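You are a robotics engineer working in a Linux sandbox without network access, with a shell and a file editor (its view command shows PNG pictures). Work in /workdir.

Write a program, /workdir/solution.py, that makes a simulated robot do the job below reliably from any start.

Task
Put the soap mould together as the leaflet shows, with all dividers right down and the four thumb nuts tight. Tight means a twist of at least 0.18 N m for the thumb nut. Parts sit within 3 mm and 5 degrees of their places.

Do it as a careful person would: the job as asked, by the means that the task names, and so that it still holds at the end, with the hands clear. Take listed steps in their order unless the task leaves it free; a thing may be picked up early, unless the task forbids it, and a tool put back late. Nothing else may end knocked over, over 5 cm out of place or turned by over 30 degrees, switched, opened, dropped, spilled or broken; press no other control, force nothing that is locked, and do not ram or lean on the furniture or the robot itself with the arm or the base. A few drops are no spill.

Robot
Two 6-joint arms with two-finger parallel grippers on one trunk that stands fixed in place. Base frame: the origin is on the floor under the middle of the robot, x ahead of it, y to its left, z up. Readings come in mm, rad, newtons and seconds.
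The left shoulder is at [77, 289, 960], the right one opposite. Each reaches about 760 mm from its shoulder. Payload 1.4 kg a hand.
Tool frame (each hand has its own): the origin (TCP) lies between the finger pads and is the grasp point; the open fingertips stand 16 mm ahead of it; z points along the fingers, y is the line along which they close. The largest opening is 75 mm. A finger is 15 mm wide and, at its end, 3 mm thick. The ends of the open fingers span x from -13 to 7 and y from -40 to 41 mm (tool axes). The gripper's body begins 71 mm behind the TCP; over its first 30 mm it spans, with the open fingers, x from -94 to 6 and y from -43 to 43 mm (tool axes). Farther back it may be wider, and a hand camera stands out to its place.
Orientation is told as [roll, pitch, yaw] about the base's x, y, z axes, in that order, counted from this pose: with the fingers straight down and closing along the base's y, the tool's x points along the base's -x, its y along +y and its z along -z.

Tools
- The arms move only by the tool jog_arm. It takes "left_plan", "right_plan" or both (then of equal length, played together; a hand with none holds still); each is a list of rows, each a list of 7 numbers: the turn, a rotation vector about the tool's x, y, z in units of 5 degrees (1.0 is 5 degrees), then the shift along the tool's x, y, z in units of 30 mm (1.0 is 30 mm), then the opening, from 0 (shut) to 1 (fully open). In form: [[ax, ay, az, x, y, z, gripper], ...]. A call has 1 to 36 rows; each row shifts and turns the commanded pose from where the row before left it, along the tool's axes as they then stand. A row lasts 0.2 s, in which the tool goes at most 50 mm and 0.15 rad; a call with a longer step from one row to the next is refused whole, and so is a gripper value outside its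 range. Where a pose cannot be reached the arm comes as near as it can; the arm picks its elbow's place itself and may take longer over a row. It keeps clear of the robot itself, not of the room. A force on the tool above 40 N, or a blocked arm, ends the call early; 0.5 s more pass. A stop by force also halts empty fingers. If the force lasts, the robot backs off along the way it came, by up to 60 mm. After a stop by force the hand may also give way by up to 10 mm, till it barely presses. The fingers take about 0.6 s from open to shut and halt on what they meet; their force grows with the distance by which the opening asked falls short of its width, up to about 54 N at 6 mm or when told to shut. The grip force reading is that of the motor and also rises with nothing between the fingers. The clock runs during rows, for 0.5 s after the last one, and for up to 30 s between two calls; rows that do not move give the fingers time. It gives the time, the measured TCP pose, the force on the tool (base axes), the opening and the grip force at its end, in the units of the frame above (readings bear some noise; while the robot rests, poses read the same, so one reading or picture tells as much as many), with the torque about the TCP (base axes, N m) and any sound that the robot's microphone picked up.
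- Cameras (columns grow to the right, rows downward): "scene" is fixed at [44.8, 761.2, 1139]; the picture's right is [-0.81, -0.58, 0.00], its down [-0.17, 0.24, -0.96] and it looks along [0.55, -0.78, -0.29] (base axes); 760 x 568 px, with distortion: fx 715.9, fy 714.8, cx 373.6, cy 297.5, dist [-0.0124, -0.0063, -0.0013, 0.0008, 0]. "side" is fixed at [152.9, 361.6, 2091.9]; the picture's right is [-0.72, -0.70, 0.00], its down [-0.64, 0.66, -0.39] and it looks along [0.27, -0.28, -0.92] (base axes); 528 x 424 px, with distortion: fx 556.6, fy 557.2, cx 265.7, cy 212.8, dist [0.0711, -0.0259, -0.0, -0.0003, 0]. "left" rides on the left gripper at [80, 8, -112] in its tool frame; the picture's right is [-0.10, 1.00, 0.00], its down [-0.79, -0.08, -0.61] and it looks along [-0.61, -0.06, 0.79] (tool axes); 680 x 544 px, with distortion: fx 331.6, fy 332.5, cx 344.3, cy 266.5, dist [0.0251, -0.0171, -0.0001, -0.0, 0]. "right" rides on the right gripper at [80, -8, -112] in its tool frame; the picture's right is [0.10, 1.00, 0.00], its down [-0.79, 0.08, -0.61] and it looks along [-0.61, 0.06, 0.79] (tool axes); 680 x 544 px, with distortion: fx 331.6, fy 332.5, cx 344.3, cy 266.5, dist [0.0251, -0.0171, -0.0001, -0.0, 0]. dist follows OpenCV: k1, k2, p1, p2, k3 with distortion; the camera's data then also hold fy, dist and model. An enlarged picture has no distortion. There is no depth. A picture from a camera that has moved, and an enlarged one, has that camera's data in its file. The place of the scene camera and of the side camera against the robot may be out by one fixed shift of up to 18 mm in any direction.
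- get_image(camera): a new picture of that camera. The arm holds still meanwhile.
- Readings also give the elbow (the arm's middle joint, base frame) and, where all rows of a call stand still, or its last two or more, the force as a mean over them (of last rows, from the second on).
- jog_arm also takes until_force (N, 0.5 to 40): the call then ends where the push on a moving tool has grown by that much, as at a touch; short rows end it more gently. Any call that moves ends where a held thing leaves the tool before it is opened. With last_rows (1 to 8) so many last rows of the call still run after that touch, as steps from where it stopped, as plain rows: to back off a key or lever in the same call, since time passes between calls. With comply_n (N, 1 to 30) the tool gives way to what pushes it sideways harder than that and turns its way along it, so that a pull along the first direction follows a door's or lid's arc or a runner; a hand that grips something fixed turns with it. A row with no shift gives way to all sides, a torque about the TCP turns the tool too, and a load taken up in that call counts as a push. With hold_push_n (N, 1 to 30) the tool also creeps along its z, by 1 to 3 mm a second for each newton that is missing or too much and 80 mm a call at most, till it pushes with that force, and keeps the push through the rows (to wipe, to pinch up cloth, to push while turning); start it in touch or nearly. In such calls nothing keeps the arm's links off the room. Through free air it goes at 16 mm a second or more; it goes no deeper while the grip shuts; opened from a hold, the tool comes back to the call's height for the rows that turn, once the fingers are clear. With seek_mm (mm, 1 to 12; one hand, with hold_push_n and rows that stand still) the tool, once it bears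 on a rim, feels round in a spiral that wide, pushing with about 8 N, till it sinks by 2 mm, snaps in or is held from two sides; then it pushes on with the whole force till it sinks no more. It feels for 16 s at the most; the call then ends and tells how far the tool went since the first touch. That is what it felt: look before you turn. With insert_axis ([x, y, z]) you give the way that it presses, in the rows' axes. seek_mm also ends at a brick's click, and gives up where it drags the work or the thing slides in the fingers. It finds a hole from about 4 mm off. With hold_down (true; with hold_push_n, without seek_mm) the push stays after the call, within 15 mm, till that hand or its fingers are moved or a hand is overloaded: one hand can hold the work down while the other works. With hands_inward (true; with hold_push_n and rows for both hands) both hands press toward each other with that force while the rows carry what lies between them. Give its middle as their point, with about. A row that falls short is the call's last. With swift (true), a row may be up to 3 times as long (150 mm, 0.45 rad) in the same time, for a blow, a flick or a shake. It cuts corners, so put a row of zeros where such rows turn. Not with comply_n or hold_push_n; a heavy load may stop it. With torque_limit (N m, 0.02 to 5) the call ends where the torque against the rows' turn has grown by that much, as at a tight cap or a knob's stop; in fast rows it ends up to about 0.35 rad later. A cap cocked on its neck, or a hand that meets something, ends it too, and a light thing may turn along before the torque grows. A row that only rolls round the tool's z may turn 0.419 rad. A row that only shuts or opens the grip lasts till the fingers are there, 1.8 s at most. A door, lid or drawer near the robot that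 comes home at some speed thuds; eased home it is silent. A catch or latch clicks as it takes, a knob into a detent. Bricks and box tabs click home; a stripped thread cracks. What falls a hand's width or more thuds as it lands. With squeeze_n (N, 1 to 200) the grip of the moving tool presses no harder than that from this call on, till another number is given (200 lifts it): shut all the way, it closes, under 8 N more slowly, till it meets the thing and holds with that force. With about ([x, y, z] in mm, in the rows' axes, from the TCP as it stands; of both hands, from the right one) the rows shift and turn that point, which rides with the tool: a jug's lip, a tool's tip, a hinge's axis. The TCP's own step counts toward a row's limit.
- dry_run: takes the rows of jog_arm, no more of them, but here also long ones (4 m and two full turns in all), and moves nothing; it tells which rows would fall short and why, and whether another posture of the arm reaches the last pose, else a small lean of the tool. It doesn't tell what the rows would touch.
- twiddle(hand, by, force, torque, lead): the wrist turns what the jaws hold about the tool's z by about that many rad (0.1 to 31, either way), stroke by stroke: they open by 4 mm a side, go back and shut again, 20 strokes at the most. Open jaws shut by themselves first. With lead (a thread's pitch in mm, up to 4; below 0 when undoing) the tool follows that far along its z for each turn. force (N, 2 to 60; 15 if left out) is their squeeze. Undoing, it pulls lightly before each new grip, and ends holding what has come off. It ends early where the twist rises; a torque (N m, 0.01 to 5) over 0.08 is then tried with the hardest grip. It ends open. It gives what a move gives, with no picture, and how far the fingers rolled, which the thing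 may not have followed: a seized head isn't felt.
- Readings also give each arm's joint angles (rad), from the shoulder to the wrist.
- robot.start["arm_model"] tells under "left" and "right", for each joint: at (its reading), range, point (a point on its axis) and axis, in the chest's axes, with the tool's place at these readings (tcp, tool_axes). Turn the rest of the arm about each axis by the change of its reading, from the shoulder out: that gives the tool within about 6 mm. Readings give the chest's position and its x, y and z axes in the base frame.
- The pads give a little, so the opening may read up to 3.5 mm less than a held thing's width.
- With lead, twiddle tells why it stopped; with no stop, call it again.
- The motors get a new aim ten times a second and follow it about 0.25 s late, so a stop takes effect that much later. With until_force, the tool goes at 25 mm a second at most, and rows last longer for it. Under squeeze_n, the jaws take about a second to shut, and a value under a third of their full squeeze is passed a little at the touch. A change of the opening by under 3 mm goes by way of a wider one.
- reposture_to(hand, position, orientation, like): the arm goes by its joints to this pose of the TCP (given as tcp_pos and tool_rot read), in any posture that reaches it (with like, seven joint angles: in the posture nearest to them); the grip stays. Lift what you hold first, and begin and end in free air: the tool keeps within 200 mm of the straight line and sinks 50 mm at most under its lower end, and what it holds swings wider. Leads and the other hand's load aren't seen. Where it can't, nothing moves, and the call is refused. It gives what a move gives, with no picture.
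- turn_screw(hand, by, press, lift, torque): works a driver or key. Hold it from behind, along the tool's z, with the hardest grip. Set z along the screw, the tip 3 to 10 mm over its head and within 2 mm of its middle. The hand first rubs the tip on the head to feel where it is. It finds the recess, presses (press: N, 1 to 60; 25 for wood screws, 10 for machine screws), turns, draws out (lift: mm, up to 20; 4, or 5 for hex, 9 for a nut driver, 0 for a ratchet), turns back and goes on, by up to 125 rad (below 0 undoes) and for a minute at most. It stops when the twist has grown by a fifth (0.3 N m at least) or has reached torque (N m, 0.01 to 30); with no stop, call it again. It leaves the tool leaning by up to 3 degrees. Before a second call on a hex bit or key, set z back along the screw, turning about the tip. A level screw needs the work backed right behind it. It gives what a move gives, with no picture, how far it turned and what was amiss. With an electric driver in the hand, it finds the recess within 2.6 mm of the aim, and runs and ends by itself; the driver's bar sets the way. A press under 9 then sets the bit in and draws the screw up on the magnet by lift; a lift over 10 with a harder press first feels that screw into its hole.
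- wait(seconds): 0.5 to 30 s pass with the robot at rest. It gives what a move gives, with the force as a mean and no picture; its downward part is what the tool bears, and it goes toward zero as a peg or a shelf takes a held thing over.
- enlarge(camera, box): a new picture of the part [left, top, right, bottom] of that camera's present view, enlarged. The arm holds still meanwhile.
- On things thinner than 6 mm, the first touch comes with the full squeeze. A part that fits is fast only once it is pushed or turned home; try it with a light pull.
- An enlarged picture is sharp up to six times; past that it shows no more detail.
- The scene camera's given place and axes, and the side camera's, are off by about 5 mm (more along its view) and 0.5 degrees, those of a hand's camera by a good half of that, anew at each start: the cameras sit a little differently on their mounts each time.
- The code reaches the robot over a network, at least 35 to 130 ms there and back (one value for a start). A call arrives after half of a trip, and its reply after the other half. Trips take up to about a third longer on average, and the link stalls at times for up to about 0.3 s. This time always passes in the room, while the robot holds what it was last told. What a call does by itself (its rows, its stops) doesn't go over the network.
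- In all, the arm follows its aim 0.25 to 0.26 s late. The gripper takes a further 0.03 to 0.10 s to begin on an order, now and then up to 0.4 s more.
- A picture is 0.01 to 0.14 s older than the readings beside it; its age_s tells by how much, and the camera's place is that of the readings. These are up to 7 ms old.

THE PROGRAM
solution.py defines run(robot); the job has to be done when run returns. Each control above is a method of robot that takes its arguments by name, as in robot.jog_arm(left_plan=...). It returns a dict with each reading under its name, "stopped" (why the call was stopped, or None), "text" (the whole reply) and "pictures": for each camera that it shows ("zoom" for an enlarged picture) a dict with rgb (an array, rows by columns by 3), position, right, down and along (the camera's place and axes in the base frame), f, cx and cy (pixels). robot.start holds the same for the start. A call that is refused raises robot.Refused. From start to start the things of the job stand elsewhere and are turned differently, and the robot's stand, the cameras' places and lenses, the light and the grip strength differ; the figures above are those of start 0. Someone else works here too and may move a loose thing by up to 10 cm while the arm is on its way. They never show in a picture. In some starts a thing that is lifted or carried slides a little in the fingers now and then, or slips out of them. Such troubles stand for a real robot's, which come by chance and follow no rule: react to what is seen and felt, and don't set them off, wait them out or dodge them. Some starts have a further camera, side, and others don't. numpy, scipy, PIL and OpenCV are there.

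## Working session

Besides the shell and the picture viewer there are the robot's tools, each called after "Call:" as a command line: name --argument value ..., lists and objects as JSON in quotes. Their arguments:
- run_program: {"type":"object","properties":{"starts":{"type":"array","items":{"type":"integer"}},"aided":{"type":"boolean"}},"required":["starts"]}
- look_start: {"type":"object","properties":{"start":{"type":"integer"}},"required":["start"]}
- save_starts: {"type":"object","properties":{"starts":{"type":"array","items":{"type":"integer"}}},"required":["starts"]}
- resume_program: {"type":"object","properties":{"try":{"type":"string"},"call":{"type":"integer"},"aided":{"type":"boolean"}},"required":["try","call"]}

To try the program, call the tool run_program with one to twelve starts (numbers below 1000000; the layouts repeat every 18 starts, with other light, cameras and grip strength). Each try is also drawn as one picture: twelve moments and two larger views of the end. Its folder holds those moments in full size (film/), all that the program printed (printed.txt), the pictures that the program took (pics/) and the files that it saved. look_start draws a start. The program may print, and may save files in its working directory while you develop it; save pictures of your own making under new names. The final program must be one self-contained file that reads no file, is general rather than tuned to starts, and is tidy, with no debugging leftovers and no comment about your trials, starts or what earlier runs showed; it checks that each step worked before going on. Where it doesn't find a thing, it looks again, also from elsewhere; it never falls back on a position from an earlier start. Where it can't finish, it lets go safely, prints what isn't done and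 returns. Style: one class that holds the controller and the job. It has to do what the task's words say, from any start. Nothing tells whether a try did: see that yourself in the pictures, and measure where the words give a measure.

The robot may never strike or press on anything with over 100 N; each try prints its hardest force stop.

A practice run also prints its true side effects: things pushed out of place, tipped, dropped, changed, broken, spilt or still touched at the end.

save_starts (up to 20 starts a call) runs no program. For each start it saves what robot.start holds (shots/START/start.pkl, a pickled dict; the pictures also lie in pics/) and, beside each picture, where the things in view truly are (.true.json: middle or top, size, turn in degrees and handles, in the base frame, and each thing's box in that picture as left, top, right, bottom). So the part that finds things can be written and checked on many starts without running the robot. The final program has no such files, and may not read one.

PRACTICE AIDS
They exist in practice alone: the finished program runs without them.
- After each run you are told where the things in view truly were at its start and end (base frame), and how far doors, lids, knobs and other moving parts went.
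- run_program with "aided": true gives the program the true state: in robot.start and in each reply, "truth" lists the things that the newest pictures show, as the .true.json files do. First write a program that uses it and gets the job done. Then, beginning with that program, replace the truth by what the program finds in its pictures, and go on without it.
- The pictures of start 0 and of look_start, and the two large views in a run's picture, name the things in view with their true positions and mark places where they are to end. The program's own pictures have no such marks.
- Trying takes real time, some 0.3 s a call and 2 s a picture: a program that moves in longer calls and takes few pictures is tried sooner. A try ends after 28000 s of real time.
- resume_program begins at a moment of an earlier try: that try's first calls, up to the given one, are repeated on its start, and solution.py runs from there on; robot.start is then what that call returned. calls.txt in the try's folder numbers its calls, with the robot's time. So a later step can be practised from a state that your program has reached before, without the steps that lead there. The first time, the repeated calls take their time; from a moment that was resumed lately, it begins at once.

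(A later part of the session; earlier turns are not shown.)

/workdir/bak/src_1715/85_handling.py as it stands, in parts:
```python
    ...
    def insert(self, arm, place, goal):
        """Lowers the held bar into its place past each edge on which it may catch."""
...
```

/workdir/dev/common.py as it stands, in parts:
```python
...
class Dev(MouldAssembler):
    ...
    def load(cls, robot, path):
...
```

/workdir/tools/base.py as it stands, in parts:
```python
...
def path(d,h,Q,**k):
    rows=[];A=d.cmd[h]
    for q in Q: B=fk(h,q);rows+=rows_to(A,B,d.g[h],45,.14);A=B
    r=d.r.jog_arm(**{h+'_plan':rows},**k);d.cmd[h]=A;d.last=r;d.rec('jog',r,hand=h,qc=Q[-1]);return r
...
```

Call:
run_program --starts '[54,55,56,58,59,60,66,67,68,69,70,71]'

```text
start 54: the program ran to its end; ended at 684 s after 270 calls; force stops 0; side effects: sm board on the floor; sm cross1 on the floor; sm nut0 on the floor; sm nut1 on the floor; sm side0 is still touched; picture: runs/024_start54/film.png
truly, at the start (base frame, mm): mould base middle [584.0, 27.0, 779.0], turned -89.0 degrees; mould end middle [721.0, -286.0, 765.0], turned -136.0 degrees; mould side middle [650.0, 323.0, 766.0], turned -89.0 degrees; short divider middle [451.0, 265.0, 774.0], turned -89.0 degrees; mould end middle [585.0, -238.0, 766.0], turned -78.0 degrees; mould side middle [590.0, 322.0, 766.0], turned -89.0 degrees; short divider middle [457.0, -215.0, 774.0], turned -89.0 degrees; long divider middle [530.0, 321.0, 774.0], turned -89.0 degrees; thumb nut middle [527.0, -179.0, 755.0], turned -89.0 degrees; thumb nut middle [501.0, -227.0, 755.0], turned -116.0 degrees; thumb nut middle [527.0, -391.0, 755.0], turned 137.0 degrees; thumb nut middle [576.0, -446.0, 748.0],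 turned -110.0 degrees; mould kit board middle [554.0, 26.0, 752.0], turned -89.0 degrees
truly, at the end (base frame, mm): mould base middle [330.0, 5.0, 77.0], turned -76.0 degrees; mould end middle [300.0, 122.0, 80.0], turned 14.0 degrees; mould side middle [97.0, 45.0, 160.0], turned -86.0 degrees; short divider middle [416.0, 172.0, 61.0], turned -76.0 degrees; mould end middle [360.0, -112.0, 80.0], turned -166.0 degrees; mould side middle [466.0, 173.0, 68.0], turned -87.0 degrees; short divider middle [-284.0, -292.0, 2.0], turned -68.0 degrees; long divider middle [453.0, 193.0, 78.0], turned -96.0 degrees; thumb nut middle [-120.0, -342.0, 12.0], turned 90.0 degrees; thumb nut middle [-253.0, -195.0, 12.0], turned -38.0 degrees; thumb nut middle [-104.0, -119.0, 58.0], turned -40.0 degrees; thumb nut middle [543.0, -542.0, 748.0], turned 119.0 degrees
Setback: the hand does not get to the end
Setback: the hand does not get to the side
Setback: stopped in row 5 (left hand): the held thing left the tool; the commanded pose is now the measured one
Setback: stopped in row 13 (left hand): the held thing left the tool; the commanded pose is now the measured one
Setback: stopped in row 8 (left hand): the held thing left the tool; the commanded pose is now the measured one
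Setback: stopped in row 23 (left hand): the held thing left the tool; the commanded pose is now the measured one
Setback: the side is not where it was
Setback: the side cannot be found
Setback: the side cannot be found
Setback: the side cannot be found
Setback: the side cannot be found
Setback: the side cannot be found
Not in place: side, side, long divider, short divider, short divider, nut, nut, nut, nut
calls 270

start 55: the program ran to its end; ended at 1962 s after 713 calls; force stops 0; side effects: none; picture: runs/024_start55/film.png
truly, at the start (base frame, mm): mould base middle [477.0, 75.0, 779.0], turned -90.0 degrees; mould end middle [694.0, -196.0, 764.0], turned 160.0 degrees; mould side middle [681.0, 426.0, 764.0], turned 59.0 degrees; short divider middle [406.0, 318.0, 774.0], turned -90.0 degrees; mould end middle [419.0, -387.0, 764.0], turned 67.0 degrees; mould side middle [546.0, 373.0, 766.0], turned -90.0 degrees; short divider middle [406.0, -162.0, 774.0], turned -90.0 degrees; long divider middle [486.0, 373.0, 774.0], turned -90.0 degrees; thumb nut middle [495.0, -112.0, 755.0], turned -46.0 degrees; thumb nut middle [476.0, -187.0, 755.0], turned -90.0 degrees; thumb nut middle [476.0, -247.0, 755.0], turned -90.0 degrees; thumb nut middle [622.0, -313.0, 755.0], turned -131.0 degrees; mould kit board middle [506.0, 78.0, 752.0], turned -90.0 degrees
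truly, at the end (base frame, mm): mould base middle [431.0, 58.0, 779.0], turned -91.0 degrees; mould end middle [433.0, 179.0, 782.0], turned 179.0 degrees; mould side middle [370.0, 58.0, 782.0], turned -91.0 degrees; short divider middle [432.0, 94.0, 790.0], turned -1.0 degrees; mould end middle [428.0, -64.0, 782.0], turned 179.0 degrees; mould side middle [491.0, 56.0, 782.0], turned -91.0 degrees; short divider middle [429.0, 19.0, 790.0], turned 179.0 degrees; long divider middle [431.0, 57.0, 790.0], turned -91.0 degrees; thumb nut middle [514.0, 178.0, 811.0], turned -126.0 degrees; thumb nut middle [350.0, 180.0, 811.0], turned -54.0 degrees; thumb nut middle [511.0, -64.0, 811.0], turned -87.0 degrees; thumb nut middle [347.0, -62.0, 811.0], turned -115.0 degrees
The mould is assembled and its nuts are tight.
calls 713

start 56: the program ran to its end; ended at 2290 s after 868 calls; force stops 0; side effects: none; picture: runs/024_start56/film.png
truly, at the start (base frame, mm): mould base middle [542.0, -7.0, 779.0], turned 93.0 degrees; mould end middle [673.0, -305.0, 765.0], turned 33.0 degrees; mould side middle [703.0, 225.0, 764.0], turned 9.0 degrees; short divider middle [406.0, 218.0, 774.0], turned -90.0 degrees; mould end middle [549.0, -302.0, 766.0], turned 93.0 degrees; mould side middle [546.0, 273.0, 766.0], turned -90.0 degrees; short divider middle [406.0, -262.0, 774.0], turned -90.0 degrees; long divider middle [486.0, 273.0, 774.0], turned -90.0 degrees; thumb nut middle [437.0, -240.0, 755.0], turned 73.0 degrees; thumb nut middle [499.0, -336.0, 755.0], turned -13.0 degrees; thumb nut middle [451.0, -352.0, 755.0], turned -114.0 degrees; thumb nut middle [590.0, -436.0, 755.0], turned 157.0 degrees; mould kit board middle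 [506.0, -22.0, 752.0], turned -90.0 degrees
truly, at the end (base frame, mm): mould base middle [444.0, 1.0, 779.0], turned 90.0 degrees; mould end middle [444.0, 123.0, 782.0], turned 0.0 degrees; mould side middle [384.0, 0.0, 782.0], turned -90.0 degrees; short divider middle [444.0, 38.0, 790.0], turned 1.0 degrees; mould end middle [444.0, -121.0, 782.0], turned -180.0 degrees; mould side middle [505.0, 2.0, 782.0], turned -90.0 degrees; short divider middle [444.0, -37.0, 790.0], turned -179.0 degrees; long divider middle [444.0, 1.0, 790.0], turned -90.0 degrees; thumb nut middle [526.0, -121.0, 811.0], turned 71.0 degrees; thumb nut middle [362.0, 122.0, 811.0], turned 15.0 degrees; thumb nut middle [526.0, 121.0, 811.0], turned -156.0 degrees; thumb nut middle [362.0, -120.0, 811.0], turned 162.0 degrees
Setback: the hand does not get to the side
Setback: the hand does not get to the side
Setback: the side does not sit right
Setback: the side does not sit right
Setback: the side does not sit right
Setback: the nut is not where it was
The mould is assembled and its nuts are tight.
calls 868

start 58: the program ran to its end; ended at 1705 s after 512 calls; force stops 0; side effects: none; picture: runs/024_start58/film.png
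truly, at the start (base frame, mm): mould base middle [525.0, -29.0, 779.0], turned -89.0 degrees; mould end middle [630.0, -426.0, 766.0], turned 61.0 degrees; mould side middle [672.0, 319.0, 750.0], turned -108.0 degrees; short divider middle [393.0, 210.0, 774.0], turned -89.0 degrees; mould end middle [616.0, -288.0, 766.0], turned -180.0 degrees; mould side middle [532.0, 266.0, 766.0], turned -89.0 degrees; short divider middle [397.0, -270.0, 774.0], turned -89.0 degrees; long divider middle [472.0, 266.0, 774.0], turned -89.0 degrees; thumb nut middle [441.0, -203.0, 755.0], turned 165.0 degrees; thumb nut middle [448.0, -278.0, 755.0], turned -127.0 degrees; thumb nut middle [420.0, -390.0, 755.0], turned -120.0 degrees; thumb nut middle [508.0, -405.0, 755.0], turned 47.0 degrees; mould kit board middle [495.0, -29.0, 752.0], turned -89.0 degrees
truly, at the end (base frame, mm): mould base middle [427.0, -12.0, 779.0], turned -91.0 degrees; mould end middle [431.0, 109.0, 782.0], turned -1.0 degrees; mould side middle [368.0, -13.0, 782.0], turned 89.0 degrees; short divider middle [430.0, 24.0, 790.0], turned -1.0 degrees; mould end middle [426.0, -134.0, 782.0], turned 179.0 degrees; mould side middle [489.0, -15.0, 782.0], turned -91.0 degrees; short divider middle [428.0, -51.0, 790.0], turned -1.0 degrees; long divider middle [429.0, -14.0, 790.0], turned -91.0 degrees; thumb nut middle [343.0, -132.0, 811.0], turned 174.0 degrees; thumb nut middle [507.0, -135.0, 811.0], turned -132.0 degrees; thumb nut middle [348.0, 110.0, 811.0], turned -85.0 degrees; thumb nut middle [512.0, 107.0, 811.0], turned -2.0 degrees
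The mould is assembled and its nuts are tight.
calls 512

start 59: the program ran to its end; ended at 448 s after 196 calls; force stops 0; side effects: sm side0 is still touched; sm cross1 is still touched; picture: runs/024_start59/film.png
truly, at the start (base frame, mm): mould base middle [516.0, 29.0, 779.0], turned 84.0 degrees; mould end middle [630.0, -357.0, 766.0], turned -96.0 degrees; mould side middle [606.0, 323.0, 766.0], turned -90.0 degrees; short divider middle [406.0, 268.0, 774.0], turned -90.0 degrees; mould end middle [571.0, -323.0, 766.0], turned 87.0 degrees; mould side middle [546.0, 323.0, 766.0], turned -90.0 degrees; short divider middle [406.0, -212.0, 774.0], turned -90.0 degrees; long divider middle [486.0, 323.0, 774.0], turned -90.0 degrees; thumb nut middle [546.0, -174.0, 755.0], turned -126.0 degrees; thumb nut middle [476.0, -237.0, 755.0], turned -90.0 degrees; thumb nut middle [436.0, -304.0, 755.0], turned 37.0 degrees; thumb nut middle [500.0, -388.0, 755.0], turned -18.0 degrees; mould kit board middle [506.0, 28.0, 752.0], turned -90.0 degrees
truly, at the end (base frame, mm): mould base middle [322.0, -40.0, 779.0], turned 71.0 degrees; mould end middle [359.0, 75.0, 782.0], turned -18.0 degrees; mould side middle [364.0, 427.0, 1001.0], turned -177.0 degrees; short divider middle [384.0, 194.0, 774.0], turned -114.0 degrees; mould end middle [283.0, -155.0, 782.0], turned 161.0 degrees; mould side middle [378.0, -60.0, 782.0], turned -108.0 degrees; short divider middle [186.0, -243.0, 774.0], turned -114.0 degrees; long divider middle [479.0, 211.0, 774.0], turned -114.0 degrees; thumb nut middle [284.0, -266.0, 759.0], turned -88.0 degrees; thumb nut middle [219.0, -292.0, 755.0], turned -116.0 degrees; thumb nut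 middle [127.0, -326.0, 755.0], turned 7.0 degrees; thumb nut middle [168.0, -437.0, 755.0], turned -45.0 degrees; mould kit board middle [376.0, -66.0, 752.0], turned -114.0 degrees
Setback: stopped in row 12 (right hand): the held thing left the tool; the commanded pose is now the measured one
Setback: the base is not where it was
Setback: the side does not come down
Setback: the side does not come down
Setback: the side does not come down
Setback: the side does not come down
Setback: the side does not come down
Setback: the side does not come down
Setback: the side does not come down
Setback: the side does not come down
Setback: the side does not come down
Setback: the side does not come down
Not in place: side, long divider, short divider, short divider, nut, nut, nut, nut
calls 196

start 60: the program ran to its end; ended at 1961 s after 648 calls; force stops 0; side effects: none; picture: runs/024_start60/film.png
truly, at the start (base frame, mm): mould base middle [485.0, 70.0, 779.0], turned -91.0 degrees; mould end middle [631.0, -260.0, 764.0], turned -132.0 degrees; mould side middle [618.0, 424.0, 765.0], turned -63.0 degrees; short divider middle [357.0, 311.0, 774.0], turned -91.0 degrees; mould end middle [491.0, -225.0, 766.0], turned -91.0 degrees; mould side middle [498.0, 365.0, 766.0], turned -91.0 degrees; short divider middle [352.0, -169.0, 774.0], turned -91.0 degrees; long divider middle [438.0, 365.0, 774.0], turned -91.0 degrees; thumb nut middle [422.0, -135.0, 755.0], turned -91.0 degrees; thumb nut middle [395.0, -249.0, 755.0], turned 93.0 degrees; thumb nut middle [443.0, -269.0, 755.0], turned 100.0 degrees; thumb nut middle [529.0, -435.0, 748.0], turned 175.0 degrees; mould kit board middle [455.0, 70.0, 752.0], turned -91.0 degrees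; soap mould leaflet middle [712.0, 70.0, 873.0], turned -90.0 degrees
truly, at the end (base frame, mm): mould base middle [402.0, 53.0, 779.0], turned -89.0 degrees; mould end middle [399.0, 174.0, 782.0], turned 1.0 degrees; mould side middle [341.0, 50.0, 782.0], turned 92.0 degrees; short divider middle [404.0, 14.0, 790.0], turned 1.0 degrees; mould end middle [406.0, -69.0, 782.0], turned -179.0 degrees; mould side middle [463.0, 53.0, 782.0], turned -88.0 degrees; short divider middle [401.0, 89.0, 790.0], turned 1.0 degrees; long divider middle [402.0, 52.0, 790.0], turned 92.0 degrees; thumb nut middle [317.0, 171.0, 811.0], turned -54.0 degrees; thumb nut middle [487.0, -66.0, 811.0], turned 99.0 degrees; thumb nut middle [481.0, 176.0, 811.0], turned 62.0 degrees; thumb nut middle [323.0, -70.0, 811.0], turned -69.0 degrees
Setback: the hand missed the nut
The mould is assembled and its nuts are tight.
calls 648

start 66: the program ran to its end; ended at 1607 s after 539 calls; force stops 0; side effects: none; picture: runs/024_start66/film.png
truly, at the start (base frame, mm): mould base middle [444.0, -31.0, 779.0], turned 178.0 degrees; mould end middle [593.0, -381.0, 766.0], turned 80.0 degrees; mould side middle [685.0, 331.0, 763.0], turned -139.0 degrees; short divider middle [356.0, 218.0, 774.0], turned -90.0 degrees; mould end middle [351.0, -459.0, 766.0], turned -124.0 degrees; mould side middle [496.0, 273.0, 766.0], turned -90.0 degrees; short divider middle [356.0, -262.0, 774.0], turned -90.0 degrees; long divider middle [436.0, 273.0, 774.0], turned -90.0 degrees; thumb nut middle [445.0, -208.0, 755.0], turned -14.0 degrees; thumb nut middle [426.0, -287.0, 755.0], turned -90.0 degrees; thumb nut middle [466.0, -358.0, 755.0], turned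 171.0 degrees; thumb nut middle [509.0, -474.0, 752.0], turned 1.0 degrees; mould kit board middle [456.0, -22.0, 752.0], turned -90.0 degrees
truly, at the end (base frame, mm): mould base middle [396.0, -18.0, 779.0], turned -94.0 degrees; mould end middle [405.0, 103.0, 782.0], turned -4.0 degrees; mould side middle [336.0, -13.0, 782.0], turned 86.0 degrees; short divider middle [399.0, 21.0, 790.0], turned -4.0 degrees; mould end middle [387.0, -140.0, 782.0], turned 176.0 degrees; mould side middle [457.0, -21.0, 782.0], turned -94.0 degrees; short divider middle [394.0, -55.0, 790.0], turned -4.0 degrees; long divider middle [397.0, -17.0, 790.0], turned 86.0 degrees; thumb nut middle [470.0, -145.0, 811.0], turned -17.0 degrees; thumb nut middle [486.0, 97.0, 811.0], turned 39.0 degrees; thumb nut middle [322.0, 108.0, 811.0], turned -161.0 degrees; thumb nut middle [509.0, -474.0, 752.0], turned 1.0 degrees
Setback: the nut cannot be reached
Setback: the nut cannot be reached
Setback: the nut cannot be reached
Setback: the nut cannot be reached
Setback: the nut cannot be reached
Setback: the nut cannot be reached
Setback: the nut cannot be reached
Setback: the nut cannot be reached
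Setback: the nut cannot be reached
Setback: the nut cannot be reached
Setback: the nut cannot be reached
Setback: the nut cannot be reached
Not in place: nut
calls 539

start 67: the program ran to its end; ended at 571 s after 252 calls; force stops 0; side effects: none; picture: runs/024_start67/film.png
truly, at the start (base frame, mm): mould base middle [584.0, 6.0, 779.0], turned -89.0 degrees; mould end middle [704.0, -343.0, 766.0], turned -54.0 degrees; mould side middle [504.0, 305.0, 766.0], turned -88.0 degrees; short divider middle [449.0, 243.0, 774.0], turned -89.0 degrees; mould end middle [423.0, -222.0, 766.0], turned 86.0 degrees; mould side middle [588.0, 301.0, 766.0], turned -89.0 degrees; short divider middle [459.0, -237.0, 774.0], turned -89.0 degrees; long divider middle [528.0, 300.0, 774.0], turned -89.0 degrees; thumb nut middle [495.0, -218.0, 755.0], turned -121.0 degrees; thumb nut middle [553.0, -263.0, 755.0], turned 128.0 degrees; thumb nut middle [506.0, -371.0, 755.0], turned -163.0 degrees; thumb nut middle [602.0, -416.0, 755.0], turned 178.0 degrees; mould kit board middle [554.0, 5.0, 752.0], turned -89.0 degrees
truly, at the end (base frame, mm): mould base middle [483.0, 32.0, 779.0], turned -89.0 degrees; mould end middle [483.0, 153.0, 782.0], turned 1.0 degrees; mould side middle [488.0, 303.0, 752.0], turned -87.0 degrees; short divider middle [449.0, 243.0, 774.0], turned -89.0 degrees; mould end middle [485.0, -90.0, 782.0], turned -179.0 degrees; mould side middle [545.0, 31.0, 782.0], turned -90.0 degrees; short divider middle [459.0, -237.0, 774.0], turned -89.0 degrees; long divider middle [528.0, 300.0, 774.0], turned -89.0 degrees; thumb nut middle [495.0, -218.0, 755.0], turned -121.0 degrees; thumb nut middle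 [553.0, -263.0, 755.0], turned 128.0 degrees; thumb nut middle [506.0, -371.0, 755.0], turned -163.0 degrees; thumb nut middle [602.0, -416.0, 755.0], turned 178.0 degrees
Setback: the hand does not get to the end
Setback: the side has slipped
Setback: the side cannot be reached
Setback: the side cannot be reached
Setback: the side cannot be reached
Setback: the side cannot be reached
Setback: the side cannot be reached
Setback: the side cannot be reached
Setback: the side cannot be reached
Setback: the side cannot be reached
Setback: the side cannot be reached
Setback: the side cannot be reached
Not in place: side, long divider, short divider, short divider, nut, nut, nut, nut
calls 252

start 68: the program ran to its end; ended at 1820 s after 596 calls; force stops 0; side effects: none; picture: runs/024_start68/film.png
truly, at the start (base frame, mm): mould base middle [487.0, 91.0, 779.0], turned -90.0 degrees; mould end middle [639.0, -238.0, 764.0], turned 129.0 degrees; mould side middle [556.0, 386.0, 766.0], turned -90.0 degrees; short divider middle [356.0, 330.0, 774.0], turned -90.0 degrees; mould end middle [498.0, -204.0, 766.0], turned -90.0 degrees; mould side middle [496.0, 386.0, 766.0], turned -90.0 degrees; short divider middle [358.0, -149.0, 774.0], turned -90.0 degrees; long divider middle [436.0, 386.0, 774.0], turned -90.0 degrees; thumb nut middle [427.0, -89.0, 755.0], turned -9.0 degrees; thumb nut middle [389.0, -190.0, 755.0], turned 8.0 degrees; thumb nut middle [444.0, -229.0, 755.0], turned 35.0 degrees; thumb nut middle [453.0, -347.0, 751.0], turned -21.0 degrees; mould kit board middle [457.0, 91.0, 752.0], turned -90.0 degrees; soap mould leaflet middle [717.0, 88.0, 873.0], turned -89.0 degrees
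truly, at the end (base frame, mm): mould base middle [421.0, 79.0, 779.0], turned -91.0 degrees; mould end middle [423.0, 201.0, 782.0], turned 179.0 degrees; mould side middle [361.0, 79.0, 782.0], turned 89.0 degrees; short divider middle [422.0, 116.0, 790.0], turned -1.0 degrees; mould end middle [420.0, -42.0, 782.0], turned 179.0 degrees; mould side middle [482.0, 78.0, 782.0], turned -91.0 degrees; short divider middle [422.0, 40.0, 790.0], turned 179.0 degrees; long divider middle [422.0, 78.0, 790.0], turned -91.0 degrees; thumb nut middle [505.0, 199.0, 811.0], turned 13.0 degrees; thumb nut middle [341.0, 202.0, 811.0], turned 2.0 degrees; thumb nut middle [501.0, -43.0, 811.0], turned 42.0 degrees; thumb nut middle [337.0, -40.0, 811.0], turned 3.0 degrees
Setback: the side does not go in
The mould is assembled and its nuts are tight.
calls 596

start 69: the program ran to its end; ended at 1846 s after 689 calls; force stops 0; side effects: none; picture: runs/024_start69/film.png
truly, at the start (base frame, mm): mould base middle [574.0, 87.0, 779.0], turned -90.0 degrees; mould end middle [629.0, -308.0, 766.0], turned 93.0 degrees; mould side middle [708.0, 438.0, 760.0], turned -88.0 degrees; short divider middle [444.0, 326.0, 774.0], turned -90.0 degrees; mould end middle [476.0, -361.0, 765.0], turned -89.0 degrees; mould side middle [584.0, 382.0, 766.0], turned -90.0 degrees; short divider middle [444.0, -154.0, 774.0], turned -90.0 degrees; long divider middle [524.0, 381.0, 774.0], turned -90.0 degrees; thumb nut middle [514.0, -119.0, 755.0], turned -90.0 degrees; thumb nut middle [533.0, -177.0, 755.0], turned -109.0 degrees; thumb nut middle [514.0, -239.0, 755.0], turned -90.0 degrees; thumb nut middle [521.0, -362.0, 752.0], turned -5.0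 degrees; mould kit board middle [544.0, 86.0, 752.0], turned -90.0 degrees
truly, at the end (base frame, mm): mould base middle [457.0, 61.0, 779.0], turned -93.0 degrees; mould end middle [449.0, -61.0, 782.0], turned 177.0 degrees; mould side middle [396.0, 63.0, 782.0], turned 86.0 degrees; short divider middle [459.0, 97.0, 790.0], turned -3.0 degrees; mould end middle [465.0, 182.0, 782.0], turned -3.0 degrees; mould side middle [517.0, 56.0, 782.0], turned -94.0 degrees; short divider middle [454.0, 22.0, 790.0], turned 177.0 degrees; long divider middle [456.0, 60.0, 790.0], turned -94.0 degrees; thumb nut middle [382.0, 186.0, 811.0], turned -60.0 degrees; thumb nut middle [546.0, 177.0, 811.0], turned -151.0 degrees; thumb nut middle [532.0, -65.0, 811.0], turned -92.0 degrees; thumb nut middle [521.0, -362.0, 752.0], turned -5.0 degrees
Setback: the hand does not get to the end
Setback: stopped in row 16 (left hand): the held thing left the tool; the commanded pose is now the measured one
Setback: the nut cannot be reached
Setback: the nut cannot be reached
Setback: the nut cannot be reached
Setback: the nut cannot be reached
Setback: the nut cannot be reached
Setback: the nut cannot be reached
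Setback: the nut cannot be reached
Setback: the nut cannot be reached
Setback: the nut cannot be reached
Setback: the nut cannot be reached
Not in place: nut
calls 689

start 70: the program ran to its end; ended at 1678 s after 489 calls; force stops 0; side effects: none; picture: runs/024_start70/film.png
truly, at the start (base frame, mm): mould base middle [486.0, 78.0, 779.0], turned -90.0 degrees; mould end middle [477.0, -393.0, 764.0], turned -30.0 degrees; mould side middle [650.0, 408.0, 764.0], turned -46.0 degrees; short divider middle [356.0, 318.0, 774.0], turned -90.0 degrees; mould end middle [637.0, -190.0, 764.0], turned 160.0 degrees; mould side middle [496.0, 373.0, 766.0], turned -90.0 degrees; short divider middle [356.0, -162.0, 774.0], turned -90.0 degrees; long divider middle [436.0, 373.0, 774.0], turned -90.0 degrees; thumb nut middle [387.0, -128.0, 755.0], turned 103.0 degrees; thumb nut middle [426.0, -187.0, 755.0], turned -90.0 degrees; thumb nut middle [426.0, -247.0, 755.0], turned -90.0 degrees; thumb nut middle [407.0, -286.0, 755.0], turned -1.0 degrees; mould kit board middle [456.0, 78.0, 752.0], turned -90.0 degrees
truly, at the end (base frame, mm): mould base middle [414.0, 56.0, 779.0], turned -90.0 degrees; mould end middle [416.0, 178.0, 782.0], turned 0.0 degrees; mould side middle [354.0, 56.0, 782.0], turned 89.0 degrees; short divider middle [416.0, 92.0, 790.0], turned -1.0 degrees; mould end middle [413.0, -66.0, 782.0], turned 179.0 degrees; mould side middle [476.0, 54.0, 782.0], turned -91.0 degrees; short divider middle [414.0, 17.0, 790.0], turned 179.0 degrees; long divider middle [415.0, 55.0, 790.0], turned 89.0 degrees; thumb nut middle [497.0, 177.0, 811.0], turned 125.0 degrees; thumb nut middle [333.0, 178.0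, 811.0], turned -53.0 degrees; thumb nut middle [332.0, -64.0, 811.0], turned -76.0 degrees; thumb nut middle [496.0, -65.0, 811.0], turned 4.0 degrees
The mould is assembled and its nuts are tight.
calls 489

start 71: the program ran to its end; ended at 1895 s after 582 calls; force stops 0; side effects: none; picture: runs/024_start71/film.png
truly, at the start (base frame, mm): mould base middle [536.0, 78.0, 779.0], turned -90.0 degrees; mould end middle [626.0, -310.0, 766.0], turned 100.0 degrees; mould side middle [350.0, 322.0, 760.0], turned -91.0 degrees; short divider middle [406.0, 318.0, 774.0], turned -90.0 degrees; mould end middle [546.0, -217.0, 766.0], turned -90.0 degrees; mould side middle [647.0, 433.0, 766.0], turned -140.0 degrees; short divider middle [406.0, -162.0, 774.0], turned -90.0 degrees; long divider middle [486.0, 373.0, 774.0], turned -90.0 degrees; thumb nut middle [451.0, -92.0, 755.0], turned -149.0 degrees; thumb nut middle [460.0, -163.0, 755.0], turned -134.0 degrees; thumb nut middle [433.0, -261.0, 755.0], turned 129.0 degrees; thumb nut middle [507.0, -341.0, 755.0], turned -106.0 degrees; mould kit board middle [506.0, 78.0, 752.0], turned -90.0 degrees
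truly, at the end (base frame, mm): mould base middle [433.0, 50.0, 779.0], turned -92.0 degrees; mould end middle [438.0, 171.0, 782.0], turned 178.0 degrees; mould side middle [494.0, 47.0, 782.0], turned -92.0 degrees; short divider middle [435.0, 87.0, 790.0], turned -2.0 degrees; mould end middle [429.0, -72.0, 782.0], turned 178.0 degrees; mould side middle [372.0, 52.0, 782.0], turned 88.0 degrees; short divider middle [432.0, 11.0, 790.0], turned 178.0 degrees; long divider middle [433.0, 49.0, 790.0], turned -92.0 degrees; thumb nut middle [348.0, -69.0, 811.0], turned -52.0 degrees; thumb nut middle [519.0, 168.0, 811.0], turned 141.0 degrees; thumb nut middle [355.0, 173.0, 811.0], turned 160.0 degrees; thumb nut middle [511.0, -74.0, 811.0], turned -107.0 degrees
Setback: the hand does not get to the end
Setback: the nut cannot be reached
The mould is assembled and its nuts are tight.
calls 582
```

```bash
cd /workdir; cat tools/sumlog.py | head -20; python3 tools/sumlog.py 024_54 024_59 | cut -c1-190 | head -90
```

```text
import sys,glob,re
for r in sys.argv[1:]:
    d=glob.glob('/workdir/runs/'+r.replace('_','_start'))[0];print('==',r);caught=0;t0=0;looks=0;strokes=0;tw=[];rel=''
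    for l in open(d+'/log.txt'):
        w=l.split()
        if len(w)<3: continue
        if w[1]=='saved':
            caught+=w[2]=='caught'
            if w[2] in('step','setback'):
                print('   %s t=%.0f (+%.0f) caught %d looks %d'%(w[0],t,t-t0,caught,looks),'strokes %d'%strokes if strokes else '',tw or '',rel);t0=t;caught=looks=strokes=0;tw=[];rel=''
            continue
        try: t=float(w[1])
        except ValueError: 
            if w[0]=='!!': print(l.strip()[:150])
            continue
        looks+=w[2]=='look';strokes+=w[2]=='stroke'
        if w[2]=='seen': rel=l[l.index('[['):l.index(']]')+2]
        if w[2]=='tighten': tw=[w[3],w[4]]
        if w[2] in('plan','SETBACK','found'): print(re.sub(r'(\.\d\d)\d+',r'\1',' '.join(w))[:130])
== 024_54
12 18.4 found short divider 0.92
12 18.4 found short divider 0.89
12 18.4 found long divider 0.77
12 18.4 found side 0.88
12 18.4 found side 0.8
12 18.4 found end 0.94
12 18.4 found end 0.91
12 18.4 found nut 0.89
12 18.4 found nut 0.91
12 18.4 found nut 0.89
12 18.4 found nut 0.9
   12 t=18 (+18) caught 0 looks 6   
   26 t=64 (+45) caught 0 looks 4   
26 63.6 plan end right True 0.7 1.6 [0. 0. 7.] 0.20
   33 t=84 (+21) caught 0 looks 1   
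   47 t=113 (+28) caught 0 looks 5   [[-1.1, -1.2, 0.3], [-1.1, -1.2, 0.4]]
47 112.6 plan end right False 6.0 1.6 [-36. 0. 7.] 0.83
55 135.1 SETBACK the hand does not get to the end
   56 t=138 (+25) caught 0 looks 1   
56 137.8 plan end right False 4.4 5.7 [-36. 0. 7.] 0.62
   64 t=154 (+17) caught 0 looks 2   
   70 t=172 (+17) caught 0 looks 1   
70 171.5 plan end left True 0.3 0.0 [0. 0. 7.] -0.20
   77 t=192 (+20) caught 0 looks 1   
   93 t=226 (+34) caught 0 looks 5   [[0.4, -0.6, -0.7], [0.4, -1.1, 0.2]]
93 225.8 plan side left True 4.8 3.2 [56. 0. 7.] -0.20
101 248.6 SETBACK the hand does not get to the side
   102 t=251 (+25) caught 0 looks 1   
102 251.2 plan side left True 5.2 3.2 [56. 0. 7.] -0.62
120 298.2 SETBACK stopped in row 5 (left hand): the held thing left the tool; the commanded pose is now the measured one
   120 t=298 (+47) caught 0 looks 2   
132 318.4 found side 0.81
   132 t=318 (+20) caught 0 looks 8   
132 318.4 plan side left True 5.2 5.2 [56. 0. 7.] -0.20
145 350.7 SETBACK stopped in row 13 (left hand): the held thing left the tool; the commanded pose is now the measured one
   146 t=353 (+35) caught 0 looks 1   
146 353.4 plan side left True 5.9 9.9 [56. 0. 7.] -0.20
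159 374.3 SETBACK stopped in row 8 (left hand): the held thing left the tool; the commanded pose is now the measured one
   160 t=377 (+24) caught 0 looks 1   
172 399.1 found side 0.77
172 399.1 found side 0.83
   172 t=399 (+22) caught 0 looks 8   
172 399.1 plan side left False 5.2 1.5 [-56. 0. 7.] 0.0
   188 t=447 (+48) caught 0 looks 1   
191 454.3 SETBACK stopped in row 23 (left hand): the held thing left the tool; the commanded pose is now the measured one
   192 t=456 (+9) caught 0 looks 0   
   204 t=475 (+20) caught 0 looks 8   
204 475.4 plan side left True 6.3 9.9 [-56. -0. -7.] 0.62
208 491.8 SETBACK the side is not where it was
   209 t=499 (+24) caught 0 looks 2   
   221 t=521 (+22) caught 0 looks 8   
   233 t=553 (+32) caught 0 looks 8   
   245 t=590 (+37) caught 0 looks 8   
   257 t=623 (+33) caught 0 looks 8   
   269 t=661 (+38) caught 0 looks 8   
269 661.0 SETBACK the side cannot be found
   269 t=661 (+0) caught 0 looks 0   
269 661.0 SETBACK the side cannot be found
   269 t=661 (+0) caught 0 looks 0   
269 661.0 SETBACK the side cannot be found
   269 t=661 (+0) caught 0 looks 0   
269 661.0 SETBACK the side cannot be found
   269 t=661 (+0) caught 0 looks 0   
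269 661.0 SETBACK the side cannot be found
   269 t=661 (+0) caught 0 looks 0   
== 024_59
12 15.1 found short divider 0.93
12 15.1 found short divider 0.91
12 15.1 found long divider 0.8
12 15.1 found side 0.84
12 15.1 found side 0.82
12 15.1 found end 0.85
12 15.1 found end 0.91
12 15.1 found nut 0.9
12 15.1 found nut 0.96
12 15.1 found nut 0.92
12 15.1 found nut 0.88
   12 t=15 (+15) caught 0 looks 6   
   26 t=60 (+45) caught 0 looks 4   
26 60.3 plan end right True 0.0 0.0 [ 0. -0. -7.] 0.0
   35 t=84 (+23) caught 0 looks 1   
38 88.2 SETBACK stopped in row 12 (right hand): the held thing left the tool; the commanded pose is now the measured one
   39 t=90 (+6) caught 0 looks 0   
51 108.7 found end 0.92
   51 t=109 (+19) caught 0 looks 8   
51 108.7 plan end right True 0.0 0.0 [ 0. -0. -7.] 0.0
   60 t=133 (+24) caught 0 looks 1   
   77 t=165 (+32) caught 0 looks 5   [[-0.8, -0.5, -0.0], [-0.7, -1.2, -0.1]]
77 164.6 plan end right True 2.4 5.7 [0. 0. 7.] -0.62
```

```bash
cd /workdir && python3 tools/ctx.py 024_54 93 121 l | cut -c1-200 | grep -v "trials\|racks"; python3 tools/sumlog.py 024_59 | sed -n 22,45p | cut -c1-160
```

```text
      93 look left ba 0.98/253
      93 seen [[0.4, -0.6, -0.7], [0.4, -1.1, 0.2]] [ 0.48 -0.81 -0.23 -0. 0. 0. ]
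      93 plan side left True 4.8 3.2 [56. 0. 7.] -0.20
95 238 l 21 op33  -> [581 386 825] w 33.7 g 0.1 F [-10  -4   0] 
      96 look left
97 241 l 8 op33  -> [587 386 810] w 33.7 g 0.2 F [-9 -3  1] 
98 242 l 4 op33  -> [581 386 827] w 33.7 g 0.0 F [ 0  0 -3] 
99 245 l 9 op33  -> [585 384 806] w 33.7 g 0.1 F [-8 -2  2] 
100 246 l 4 op33  -> [582 387 829] w 33.7 g 0.1 F [ 1  0 -4] 
101 249 l 9 op33  -> [580 383 802] w 33.7 g 0.1 F [-13  -5   2] 
      101 SETBACK the hand does not get to the side
102 251 l 10 op33  -> [580 383 856] w 33.7 g 0.1 F [-10  -2  -1] 
      102 plan side left True 5.2 3.2 [56. 0. 7.] -0.62
103 261 l 36 op33  -> [570 404 862] w 33.7 g 0.0 F [-6 -4  1] 
104 263 l 7 op33  -> [588 407 825] w 33.7 g 0.0 F [ 0 -2  3] 
      105 look left ba 0.87/51 en 0.60/45 en 0.61/63
106 265 l 5 op33  -> [584 408 819] w 33.7 g 0.0 F [-3 -2  2] 
      107 look left ba 0.89/50 en 0.68/46 en 0.66/58 SHAKEN table left
108 269 l 9 op33  -> [583 396 796] w 33.7 g 0.0 F [-5 -1  2] 
109 271 l 6 op33  -> [587 407 814] w 33.7 g 0.1 F [4 0 0] 
110 275 l 17 op33  -> [588 397 807] w 33.7 g 0.0 F [ 2  3 -2] 
111 277 l 6 op33  -> [588 407 816] w 33.7 g 0.0 F [4 1 0] 
112 280 l 10 op33  -> [585 396 802] w 33.7 g 0.1 F [-1  0 -2] 
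113 283 l 10 op33  -> [590 379 781] w 33.7 g 0.0 F [0 1 4] 
114 284 l 2 op0 5 -> [590 380 781] w 15.5 g 13.6 F [4 1 2] 
115 285 l 2 op0 5 -> [590 380 781] w 15.5 g 6.0 F [-2 -1  1] 
      115 gripped 15.5 [-0.74 0.04 -2.33 -0. 0. -0. ]
116 289 l 17 op0  -> [588 372 804] w 14.8 g 2.0 F [ 9  4 -3] 
117 295 l 24 op0  -> [589 417 815] w 13.3 g 4.8 F [-3 -4  1] 
118 296 l 5 op0  -> [587 448 818] w 0.0 g 41.5 F [4 1 1] stopped in row 5 (left hand): the held thing left the tool; 
119 reposture_to
120 reposture_to
      120 SETBACK stopped in row 5 (left hand): the held thing left the tool; the commanded pose is now the measured one
121 306 l 36 op0  -> [ 330  129 1037] w 0.0 g 42.4 F [ 6 -4  5] 
   60 t=133 (+24) caught 0 looks 1   
   77 t=165 (+32) caught 0 looks 5   [[-0.8, -0.5, -0.0], [-0.7, -1.2, -0.1]]
77 164.6 plan end right True 2.4 5.7 [0. 0. 7.] -0.62
   84 t=187 (+22) caught 0 looks 1   
   100 t=218 (+31) caught 0 looks 5   [[-0.6, -1.0, 0.4], [-0.6, -1.3, 0.5]]
100 218.5 plan side left True 1.4 0.0 [-18. -0. -7.] 0.41
   107 t=242 (+23) caught 0 looks 1   
   125 t=274 (+32) caught 0 looks 5   [[1.7, -1.0, 0.9], [1.7, -1.1, 0.2]]
125 273.5 plan side left True 3.0 3.2 [-56. 0. 7.] 0.0
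   141 t=314 (+40) caught 0 looks 1   
148 330.2 SETBACK the base is not where it was
   149 t=330 (+17) caught 0 looks 2   [[15.8, 24.3, 81.1], [15.9, 21.4, 86.4]]
153 355.3 SETBACK the side does not come down
   155 t=358 (+28) caught 0 looks 0   
157 363.7 SETBACK the side does not come down
   159 t=366 (+8) caught 0 looks 0   
161 372.0 SETBACK the side does not come down
   163 t=375 (+8) caught 0 looks 0   
165 380.3 SETBACK the side does not come down
   167 t=383 (+8) caught 0 looks 0   
169 388.6 SETBACK the side does not come down
   171 t=391 (+8) caught 0 looks 0   
173 397.0 SETBACK the side does not come down
   175 t=400 (+8) caught 0 looks 0   
```

View /workdir/runs/024_start54/film.png

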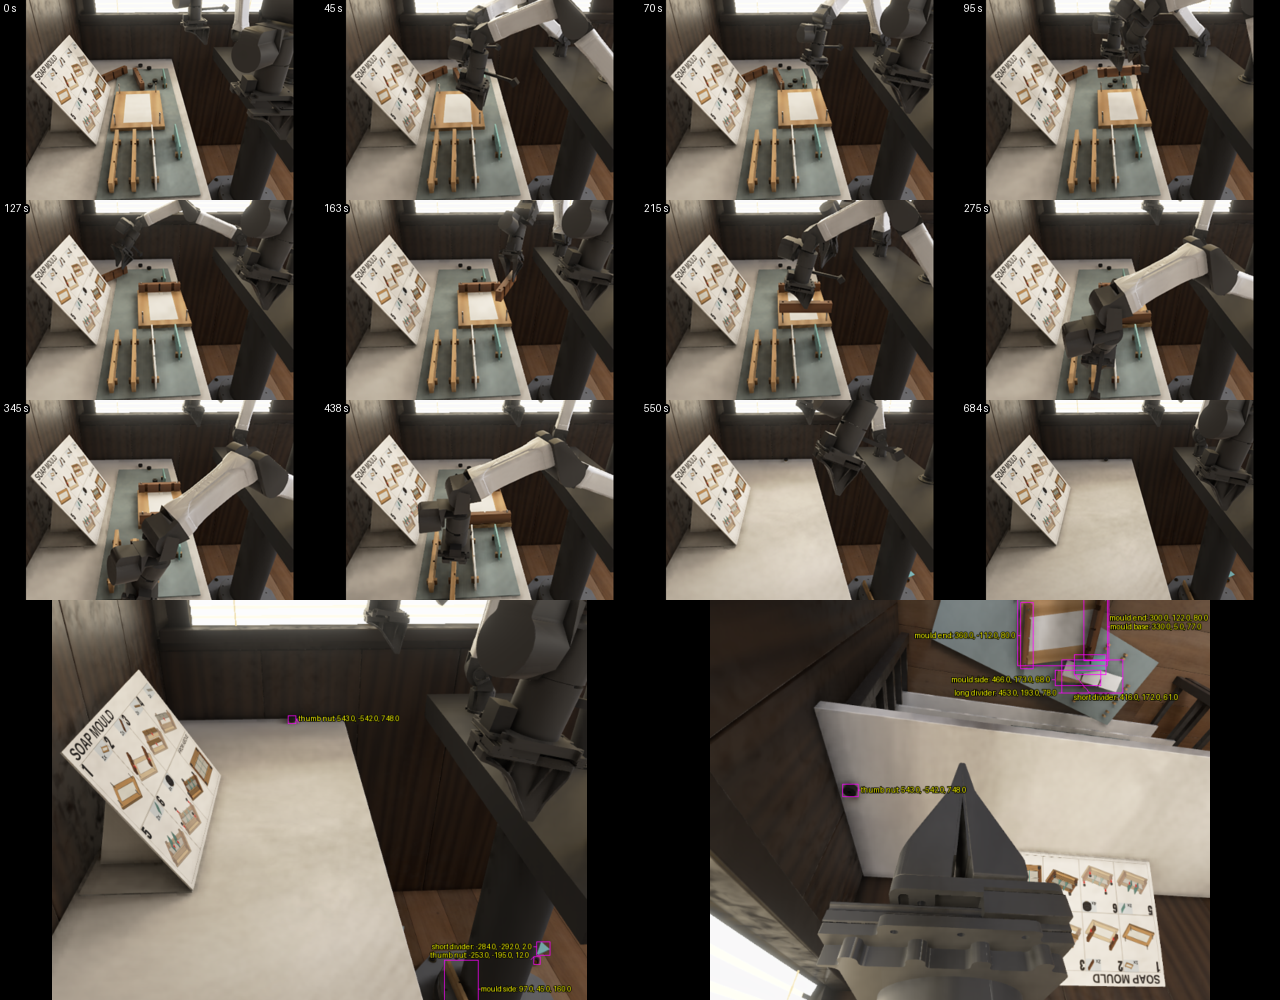

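```bash
cd /workdir && awk '$1>=95 && $1<=118 && $3=="go"' runs/024_start54/log.txt | cut -c1-150; python3 - <<'EOF'
import sys,pickle,numpy as np;sys.path.insert(0,'/workdir/tools')
np.set_printoptions(suppress=True,precision=3,linewidth=200)
F=pickle.load(open('/workdir/runs/024_start54/follows.pkl','rb'))
for f in F:
    if 95<=f['n']<=113 and f['side']==1: print(f['n'],'from',f['start'],'goal',f['path'][-1],'aim-goal',(1000*(f['aim']-f['path'][-1])).round(),'q-goal',(1000*(f['q']-f['path'][-1])).round())
EOF
python3 tools/ctx.py 024_54 132 208 l | cut -c1-170 | grep -v "trials\|racks\|look\|found"
```

```text
95 238.2   go l 20 [ 5  6 -9 11  0  3] [-242  196 -191   10 -123  310] [-0.3 -3.1 -0.8]
97 240.7   go l 7 [ 2  9 -3 11 -2  1] [  3  18  -5 -10   1   5] [-2.8 -2.3 -3.9]
98 242.2   go l 3 [ 2 12 -9 10  1 -3] [-1 -6 -2 14  0 -2] [-1.3 -1.4 -3.6]
99 244.7   go l 8 [ 2  1 -3 10  2  3] [ 2 15 -3 -9  0  1] [-1.4 -1.3 -0.3]
100 246.1   go l 3 [ 2 12 -3  6 -1  1] [-1 -8 -3 13  0 -1] [-1.9 -2.2 -5.1]
101 248.6   go l 8 [ 2 -6 -3 -8  1  2] [  2  15  -1 -10   0   3] [3.4 0.3 3.9]
102 251.2   go l 9 [  1 -11  -2   3   0   0] [   0    4 -106  102    0    0] [ 0.8 -0.3  6. ]
104 263.0   go l 32 [ 1  3 30  0 -2 -3] [   -5   101   -28   -12  -164 -1345] [-6.3 -3.1 -9.2]
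106 265.4   go l 4 [  0  15 -14  15   1   0] [-1  3 -1  3  0  0] [-2.4 -0.5 -4.1]
108 269.4   go l 8 [-1 -7 -3 -4  3  2] [  7   8   6 -12   2   8] [2.3 1.6 4. ]
109 271.3   go l 5 [  1 -32  61 -15   2   4] [ -6  14 -55  42   1  -8] [-4.4 -1.6  0.8]
110 275.4   go l 16 [-1  7 15 -8  1 -1] [  7 -16  55 -40   0  12] [-2.6 -0.3 -7.3]
111 277.2   go l 5 [  1  14 -24  36   1  -1] [ -6  17 -44  38   0  -9] [-5.  -1.9 -1.4]
112 279.9   go l 9 [  0  10 -12   2   1   0] [  7  -4  34 -26   0  10] [ 0.6  0.2 -2.4]
113 282.6   go l 9 [  1  16 -25  16   0   3] [ 15   5  27 -42   0  17] [-0.2 -0.8 -2. ]
116 289.3   go l 16 [  5 -17  -3   9   3  -5] [ 31 -53  40 -17  77  28] [ 1.7 -2.   9.1]
117 294.8   go l 23 [-12 -23  41 -28  63  -8] [ -53   76 -169  116   -2  -65] [-3.7 16.5 -1.8]
95 from [0.357 0.754 1.335 0.9   1.632 0.378] goal [-0.324  1.124  0.797  1.109  1.286  1.251] aim-goal [ -7.  27. -18. -21. -17.   8.] q-goal [ -5.  -6.   9. -11.   0.  -3.]
97 from [-0.329  1.118  0.806  1.099  1.286  1.248] goal [-0.322  1.162  0.796  1.071  1.289  1.26 ] aim-goal [  6.  27. -18. -21.  13.   8.] q-goal [ -2.  -9.   3. -11.   2.  -1.]
98 from [-0.324  1.153  0.798  1.06   1.29   1.259] goal [-0.327  1.128  0.792  1.112  1.289  1.25 ] aim-goal [ -7. -40. -20.  13. -17. -12.] q-goal [ -2. -12.   9. -10.  -1.   3.]
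99 from [-0.329  1.116  0.801  1.103  1.288  1.254] goal [-0.321  1.162  0.797  1.071  1.289  1.258] aim-goal [  7.  36. -20. -12.  -2.   9.] q-goal [ -2.  -1.   3. -10.  -2.  -3.]
100 from [-0.323  1.16   0.799  1.062  1.287  1.254] goal [-0.326  1.128  0.792  1.113  1.287  1.248] aim-goal [ -7. -40. -22.  13.  -2. -12.] q-goal [ -2. -12.   3.  -6.   1.  -1.]
101 from [-0.328  1.116  0.795  1.106  1.288  1.248] goal [-0.321  1.162  0.796  1.071  1.289  1.257] aim-goal [  9.  38. -22.  -4.  -2.  11.] q-goal [-2.  6.  3.  8. -1. -2.]
102 from [-0.323  1.168  0.799  1.079  1.288  1.256] goal [-0.323  1.146  0.603  1.297  1.288  1.256] aim-goal [  2.  31. -25.  13.  -2.   0.] q-goal [-1. 11.  2. -3. -0.  0.]
104 from [-0.324  1.157  0.604  1.293  1.287  1.256] goal [-0.335  1.259  0.536  1.405  0.892 -1.975] aim-goal [ -7.  31. -25. -10. -17. -12.] q-goal [ -1.  -3. -30.   0.   2.   3.]
106 from [-0.336  1.256  0.506  1.406  0.894 -1.972] goal [-0.339  1.277  0.503  1.425  0.897 -1.975] aim-goal [ -7.  32. -25.  13.  12. -12.] q-goal [  0. -15.  14. -15.  -1.  -0.]
108 from [-0.339  1.262  0.517  1.41   0.896 -1.975] goal [-0.317  1.284  0.545  1.365  0.902 -1.948] aim-goal [ 10.  32.  19. -10.  12.  13.] q-goal [ 1.  7.  3.  4. -3. -2.]
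109 from [-0.316  1.291  0.548  1.369  0.898 -1.95 ] goal [-0.333  1.316  0.421  1.474  0.902 -1.973] aim-goal [ -7.  25. -25.  13.  14. -12.] q-goal [ -1.  32. -61.  15.  -2.  -4.]
110 from [-0.334  1.349  0.36   1.489  0.9   -1.977] goal [-0.316  1.285  0.543  1.365  0.901 -1.947] aim-goal [ 10. -41.  16. -13.  -1.  14.] q-goal [  1.  -7. -15.   8.  -1.   1.]
111 from [-0.316  1.278  0.529  1.373  0.899 -1.947] goal [-0.333  1.316  0.421  1.474  0.9   -1.973] aim-goal [ -7.  25. -25.  13.  -1. -12.] q-goal [ -1. -14.  24. -36.  -1.   1.]
112 from [-0.333  1.302  0.445  1.438  0.899 -1.972] goal [-0.316  1.285  0.544  1.365  0.899 -1.947] aim-goal [ 10. -34.  28. -19.  -1.  14.] q-goal [ -0. -10.  12.  -2.  -1.  -0.]
113 from [-0.316  1.274  0.556  1.363  0.898 -1.948] goal [-0.28   1.279  0.638  1.255  0.899 -1.907] aim-goal [ 10.  24.  19. -18.  -1.  14.] q-goal [ -1. -16.  25. -16.  -0.  -3.]
      132 plan side left True 5.2 5.2 [56. 0. 7.] -0.20
134 333 l 23 op35  -> [574 437 818] w 35.1 g 0.1 F [-8 -4  0] 
136 335 l 7 op35  -> [579 433 801] w 35.1 g 0.1 F [-13  -6   1] 
137 337 l 5 op35  -> [574 434 813] w 35.1 g 0.0 F [11  4 -2] 
138 339 l 6 op35  -> [580 434 805] w 35.1 g 0.0 F [-10  -4   1] 
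139 342 l 10 op35  -> [589 427 780] w 35.1 g 0.0 F [-13  -5   2] 
140 343 l 2 op0 5 -> [590 428 780] w 21.8 g 0.1 F [-5 -2  0] 
141 344 l 2 op0 5 -> [589 428 780] w 18.1 g 6.0 F [-5 -2  0] 
142 345 l 2 op0 5 -> [589 428 780] w 18.1 g 6.2 F [-5 -2  0] 
      142 gripped 18.1 [-0.97 -0.68 -0.6 0.01 -0. -0.01]
143 348 l 17 op0  -> [586 422 798] w 12.6 g 1.7 F [-5 -2  0] stopped in row 13 (left hand): the held thing left the tool;
144 reposture_to
145 reposture_to
      145 SETBACK stopped in row 13 (left hand): the held thing left the tool; the commanded pose is now the measured one
146 353 l 10 op0  -> [581 421 852] w 0.0 g 20.9 F [ 1  1 -4] 
      146 plan side left True 5.9 9.9 [56. 0. 7.] -0.20
147 357 l 9 op40  -> [627 387 816] w 40.0 g 0.1 F [2 2 3] 
149 360 l 9 op40  -> [635 381 798] w 40.0 g 0.0 F [-12  -4   3] 
150 363 l 11 op40  -> [647 378 780] w 40.0 g 0.1 F [-13  -3   3] 
151 364 l 2 op0 5 -> [647 377 779] w 28.1 g 0.1 F [-1 -1  0] 
152 365 l 2 op0 5 -> [648 378 780] w 21.5 g 6.2 F [2 1 2] 
153 366 l 2 op0 5 -> [648 378 780] w 21.5 g 5.5 F [2 1 1] 
      153 gripped 21.5 [ 0.16 -1.04 -2.79 0. -0. -0. ]
154 369 l 14 op0  -> [645 373 790] w 16.3 g 5.9 F [4 1 1] stopped in row 9 (left hand): the held thing left the tool; 
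155 reposture_to
156 reposture_to
157 373 l 8 op0  -> [645 367 804] w 0.0 g 0.1 F [0 0 1] stopped in row 8 (left hand): the held thing left the tool; 
158 reposture_to
159 reposture_to
      159 SETBACK stopped in row 8 (left hand): the held thing left the tool; the commanded pose is now the measured one
160 377 l 10 op0  -> [646 367 856] w 0.0 g 0.0 F [-2  1 -4] 
161 384 l 33 op0  -> [380 190 957] w 0.0 g 0.0 F [ 6 -2  1] 
164 391 l 25 op0  -> [400 251 987] w 0.0 g 0.0 F [ 6 -1  3] 
167 394 l 13 op0  -> [ 423  369 1019] w 0.0 g 0.1 F [-7 -3 -5] 
170 399 l 15 op0  -> [ 330  130 1036] w 0.0 g 0.1 F [ 5 -2  2] 
      172 plan side left False 5.2 1.5 [-56. 0. 7.] 0.0
174 418 l 25 op32  -> [582 311 821] w 31.8 g 0.1 F [-14  -2   0] 
176 421 l 9 op32  -> [583 315 801] w 31.8 g 0.0 F [-15  -3  -1] 
177 422 l 5 op32  -> [584 315 818] w 31.8 g 0.0 F [ 1  0 -4] 
178 424 l 6 op32  -> [583 316 802] w 31.8 g 0.0 F [-3 -1  3] 
179 426 l 5 op32  -> [584 315 818] w 31.8 g 0.1 F [ 1  0 -3] 
180 428 l 6 op32  -> [586 314 808] w 31.8 g 0.0 F [ 0 -1  2] 
181 430 l 10 op32  -> [589 315 779] w 31.8 g 0.0 F [-11  -1   1] 
182 432 l 2 op0 5 -> [589 314 779] w 13.7 g 3.4 F [-2  1  0] 
183 433 l 2 op0 5 -> [589 314 779] w 13.7 g 3.8 F [2 0 0] 
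      183 gripped 13.7 [-0.04 -1.66 -0.25 0. -0. -0. ]
184 438 l 20 op0  -> [591 324 805] w 12.9 g 2.6 F [-13  -4  -2] 
185 442 l 18 op0  -> [590 280 800] w 12.6 g 4.8 F [16  6 -3] 
186 444 l 5 op0  -> [589 262 802] w 12.6 g 3.6 F [16  5 -1] 
187 445 l 2 op0 200 -> [589 262 801] w 11.5 g 53.9 F [3 0 0] 
188 447 l 7 op0  -> [589 266 818] w 11.1 g 54.4 F [ 2  1 -6] 
189 453 l 25 op0  -> [390  89 857] w 0.0 g 41.4 F [ 8 -3 -2] stopped in row 23 (left hand): the held thing left the tool;
190 reposture_to
191 reposture_to
      191 SETBACK stopped in row 23 (left hand): the held thing left the tool; the commanded pose is now the measured one
192 456 l 4 op0  -> [389  84 873] w 0.0 g 41.7 F [ 0  1 -4] 
193 460 l 18 op0  -> [ 335  127 1039] w 0.0 g 41.1 F [ 6 -3  4] 
196 465 l 11 op0  -> [370 110 971] w 0.0 g 41.6 F [ 5 -4  2] 
199 471 l 17 op0  -> [ 422  373 1021] w 0.0 g 41.8 F [-8 -3 -5] 
202 475 l 9 op0  -> [293 361 999] w 0.0 g 41.1 F [6 0 2] 
      204 plan side left True 6.3 9.9 [-56. -0. -7.] 0.62
206 492 l 31 op40  -> [630 410 807] w 40.0 g 0.1 F [-13  -6   2] 
      208 SETBACK the side is not where it was
```

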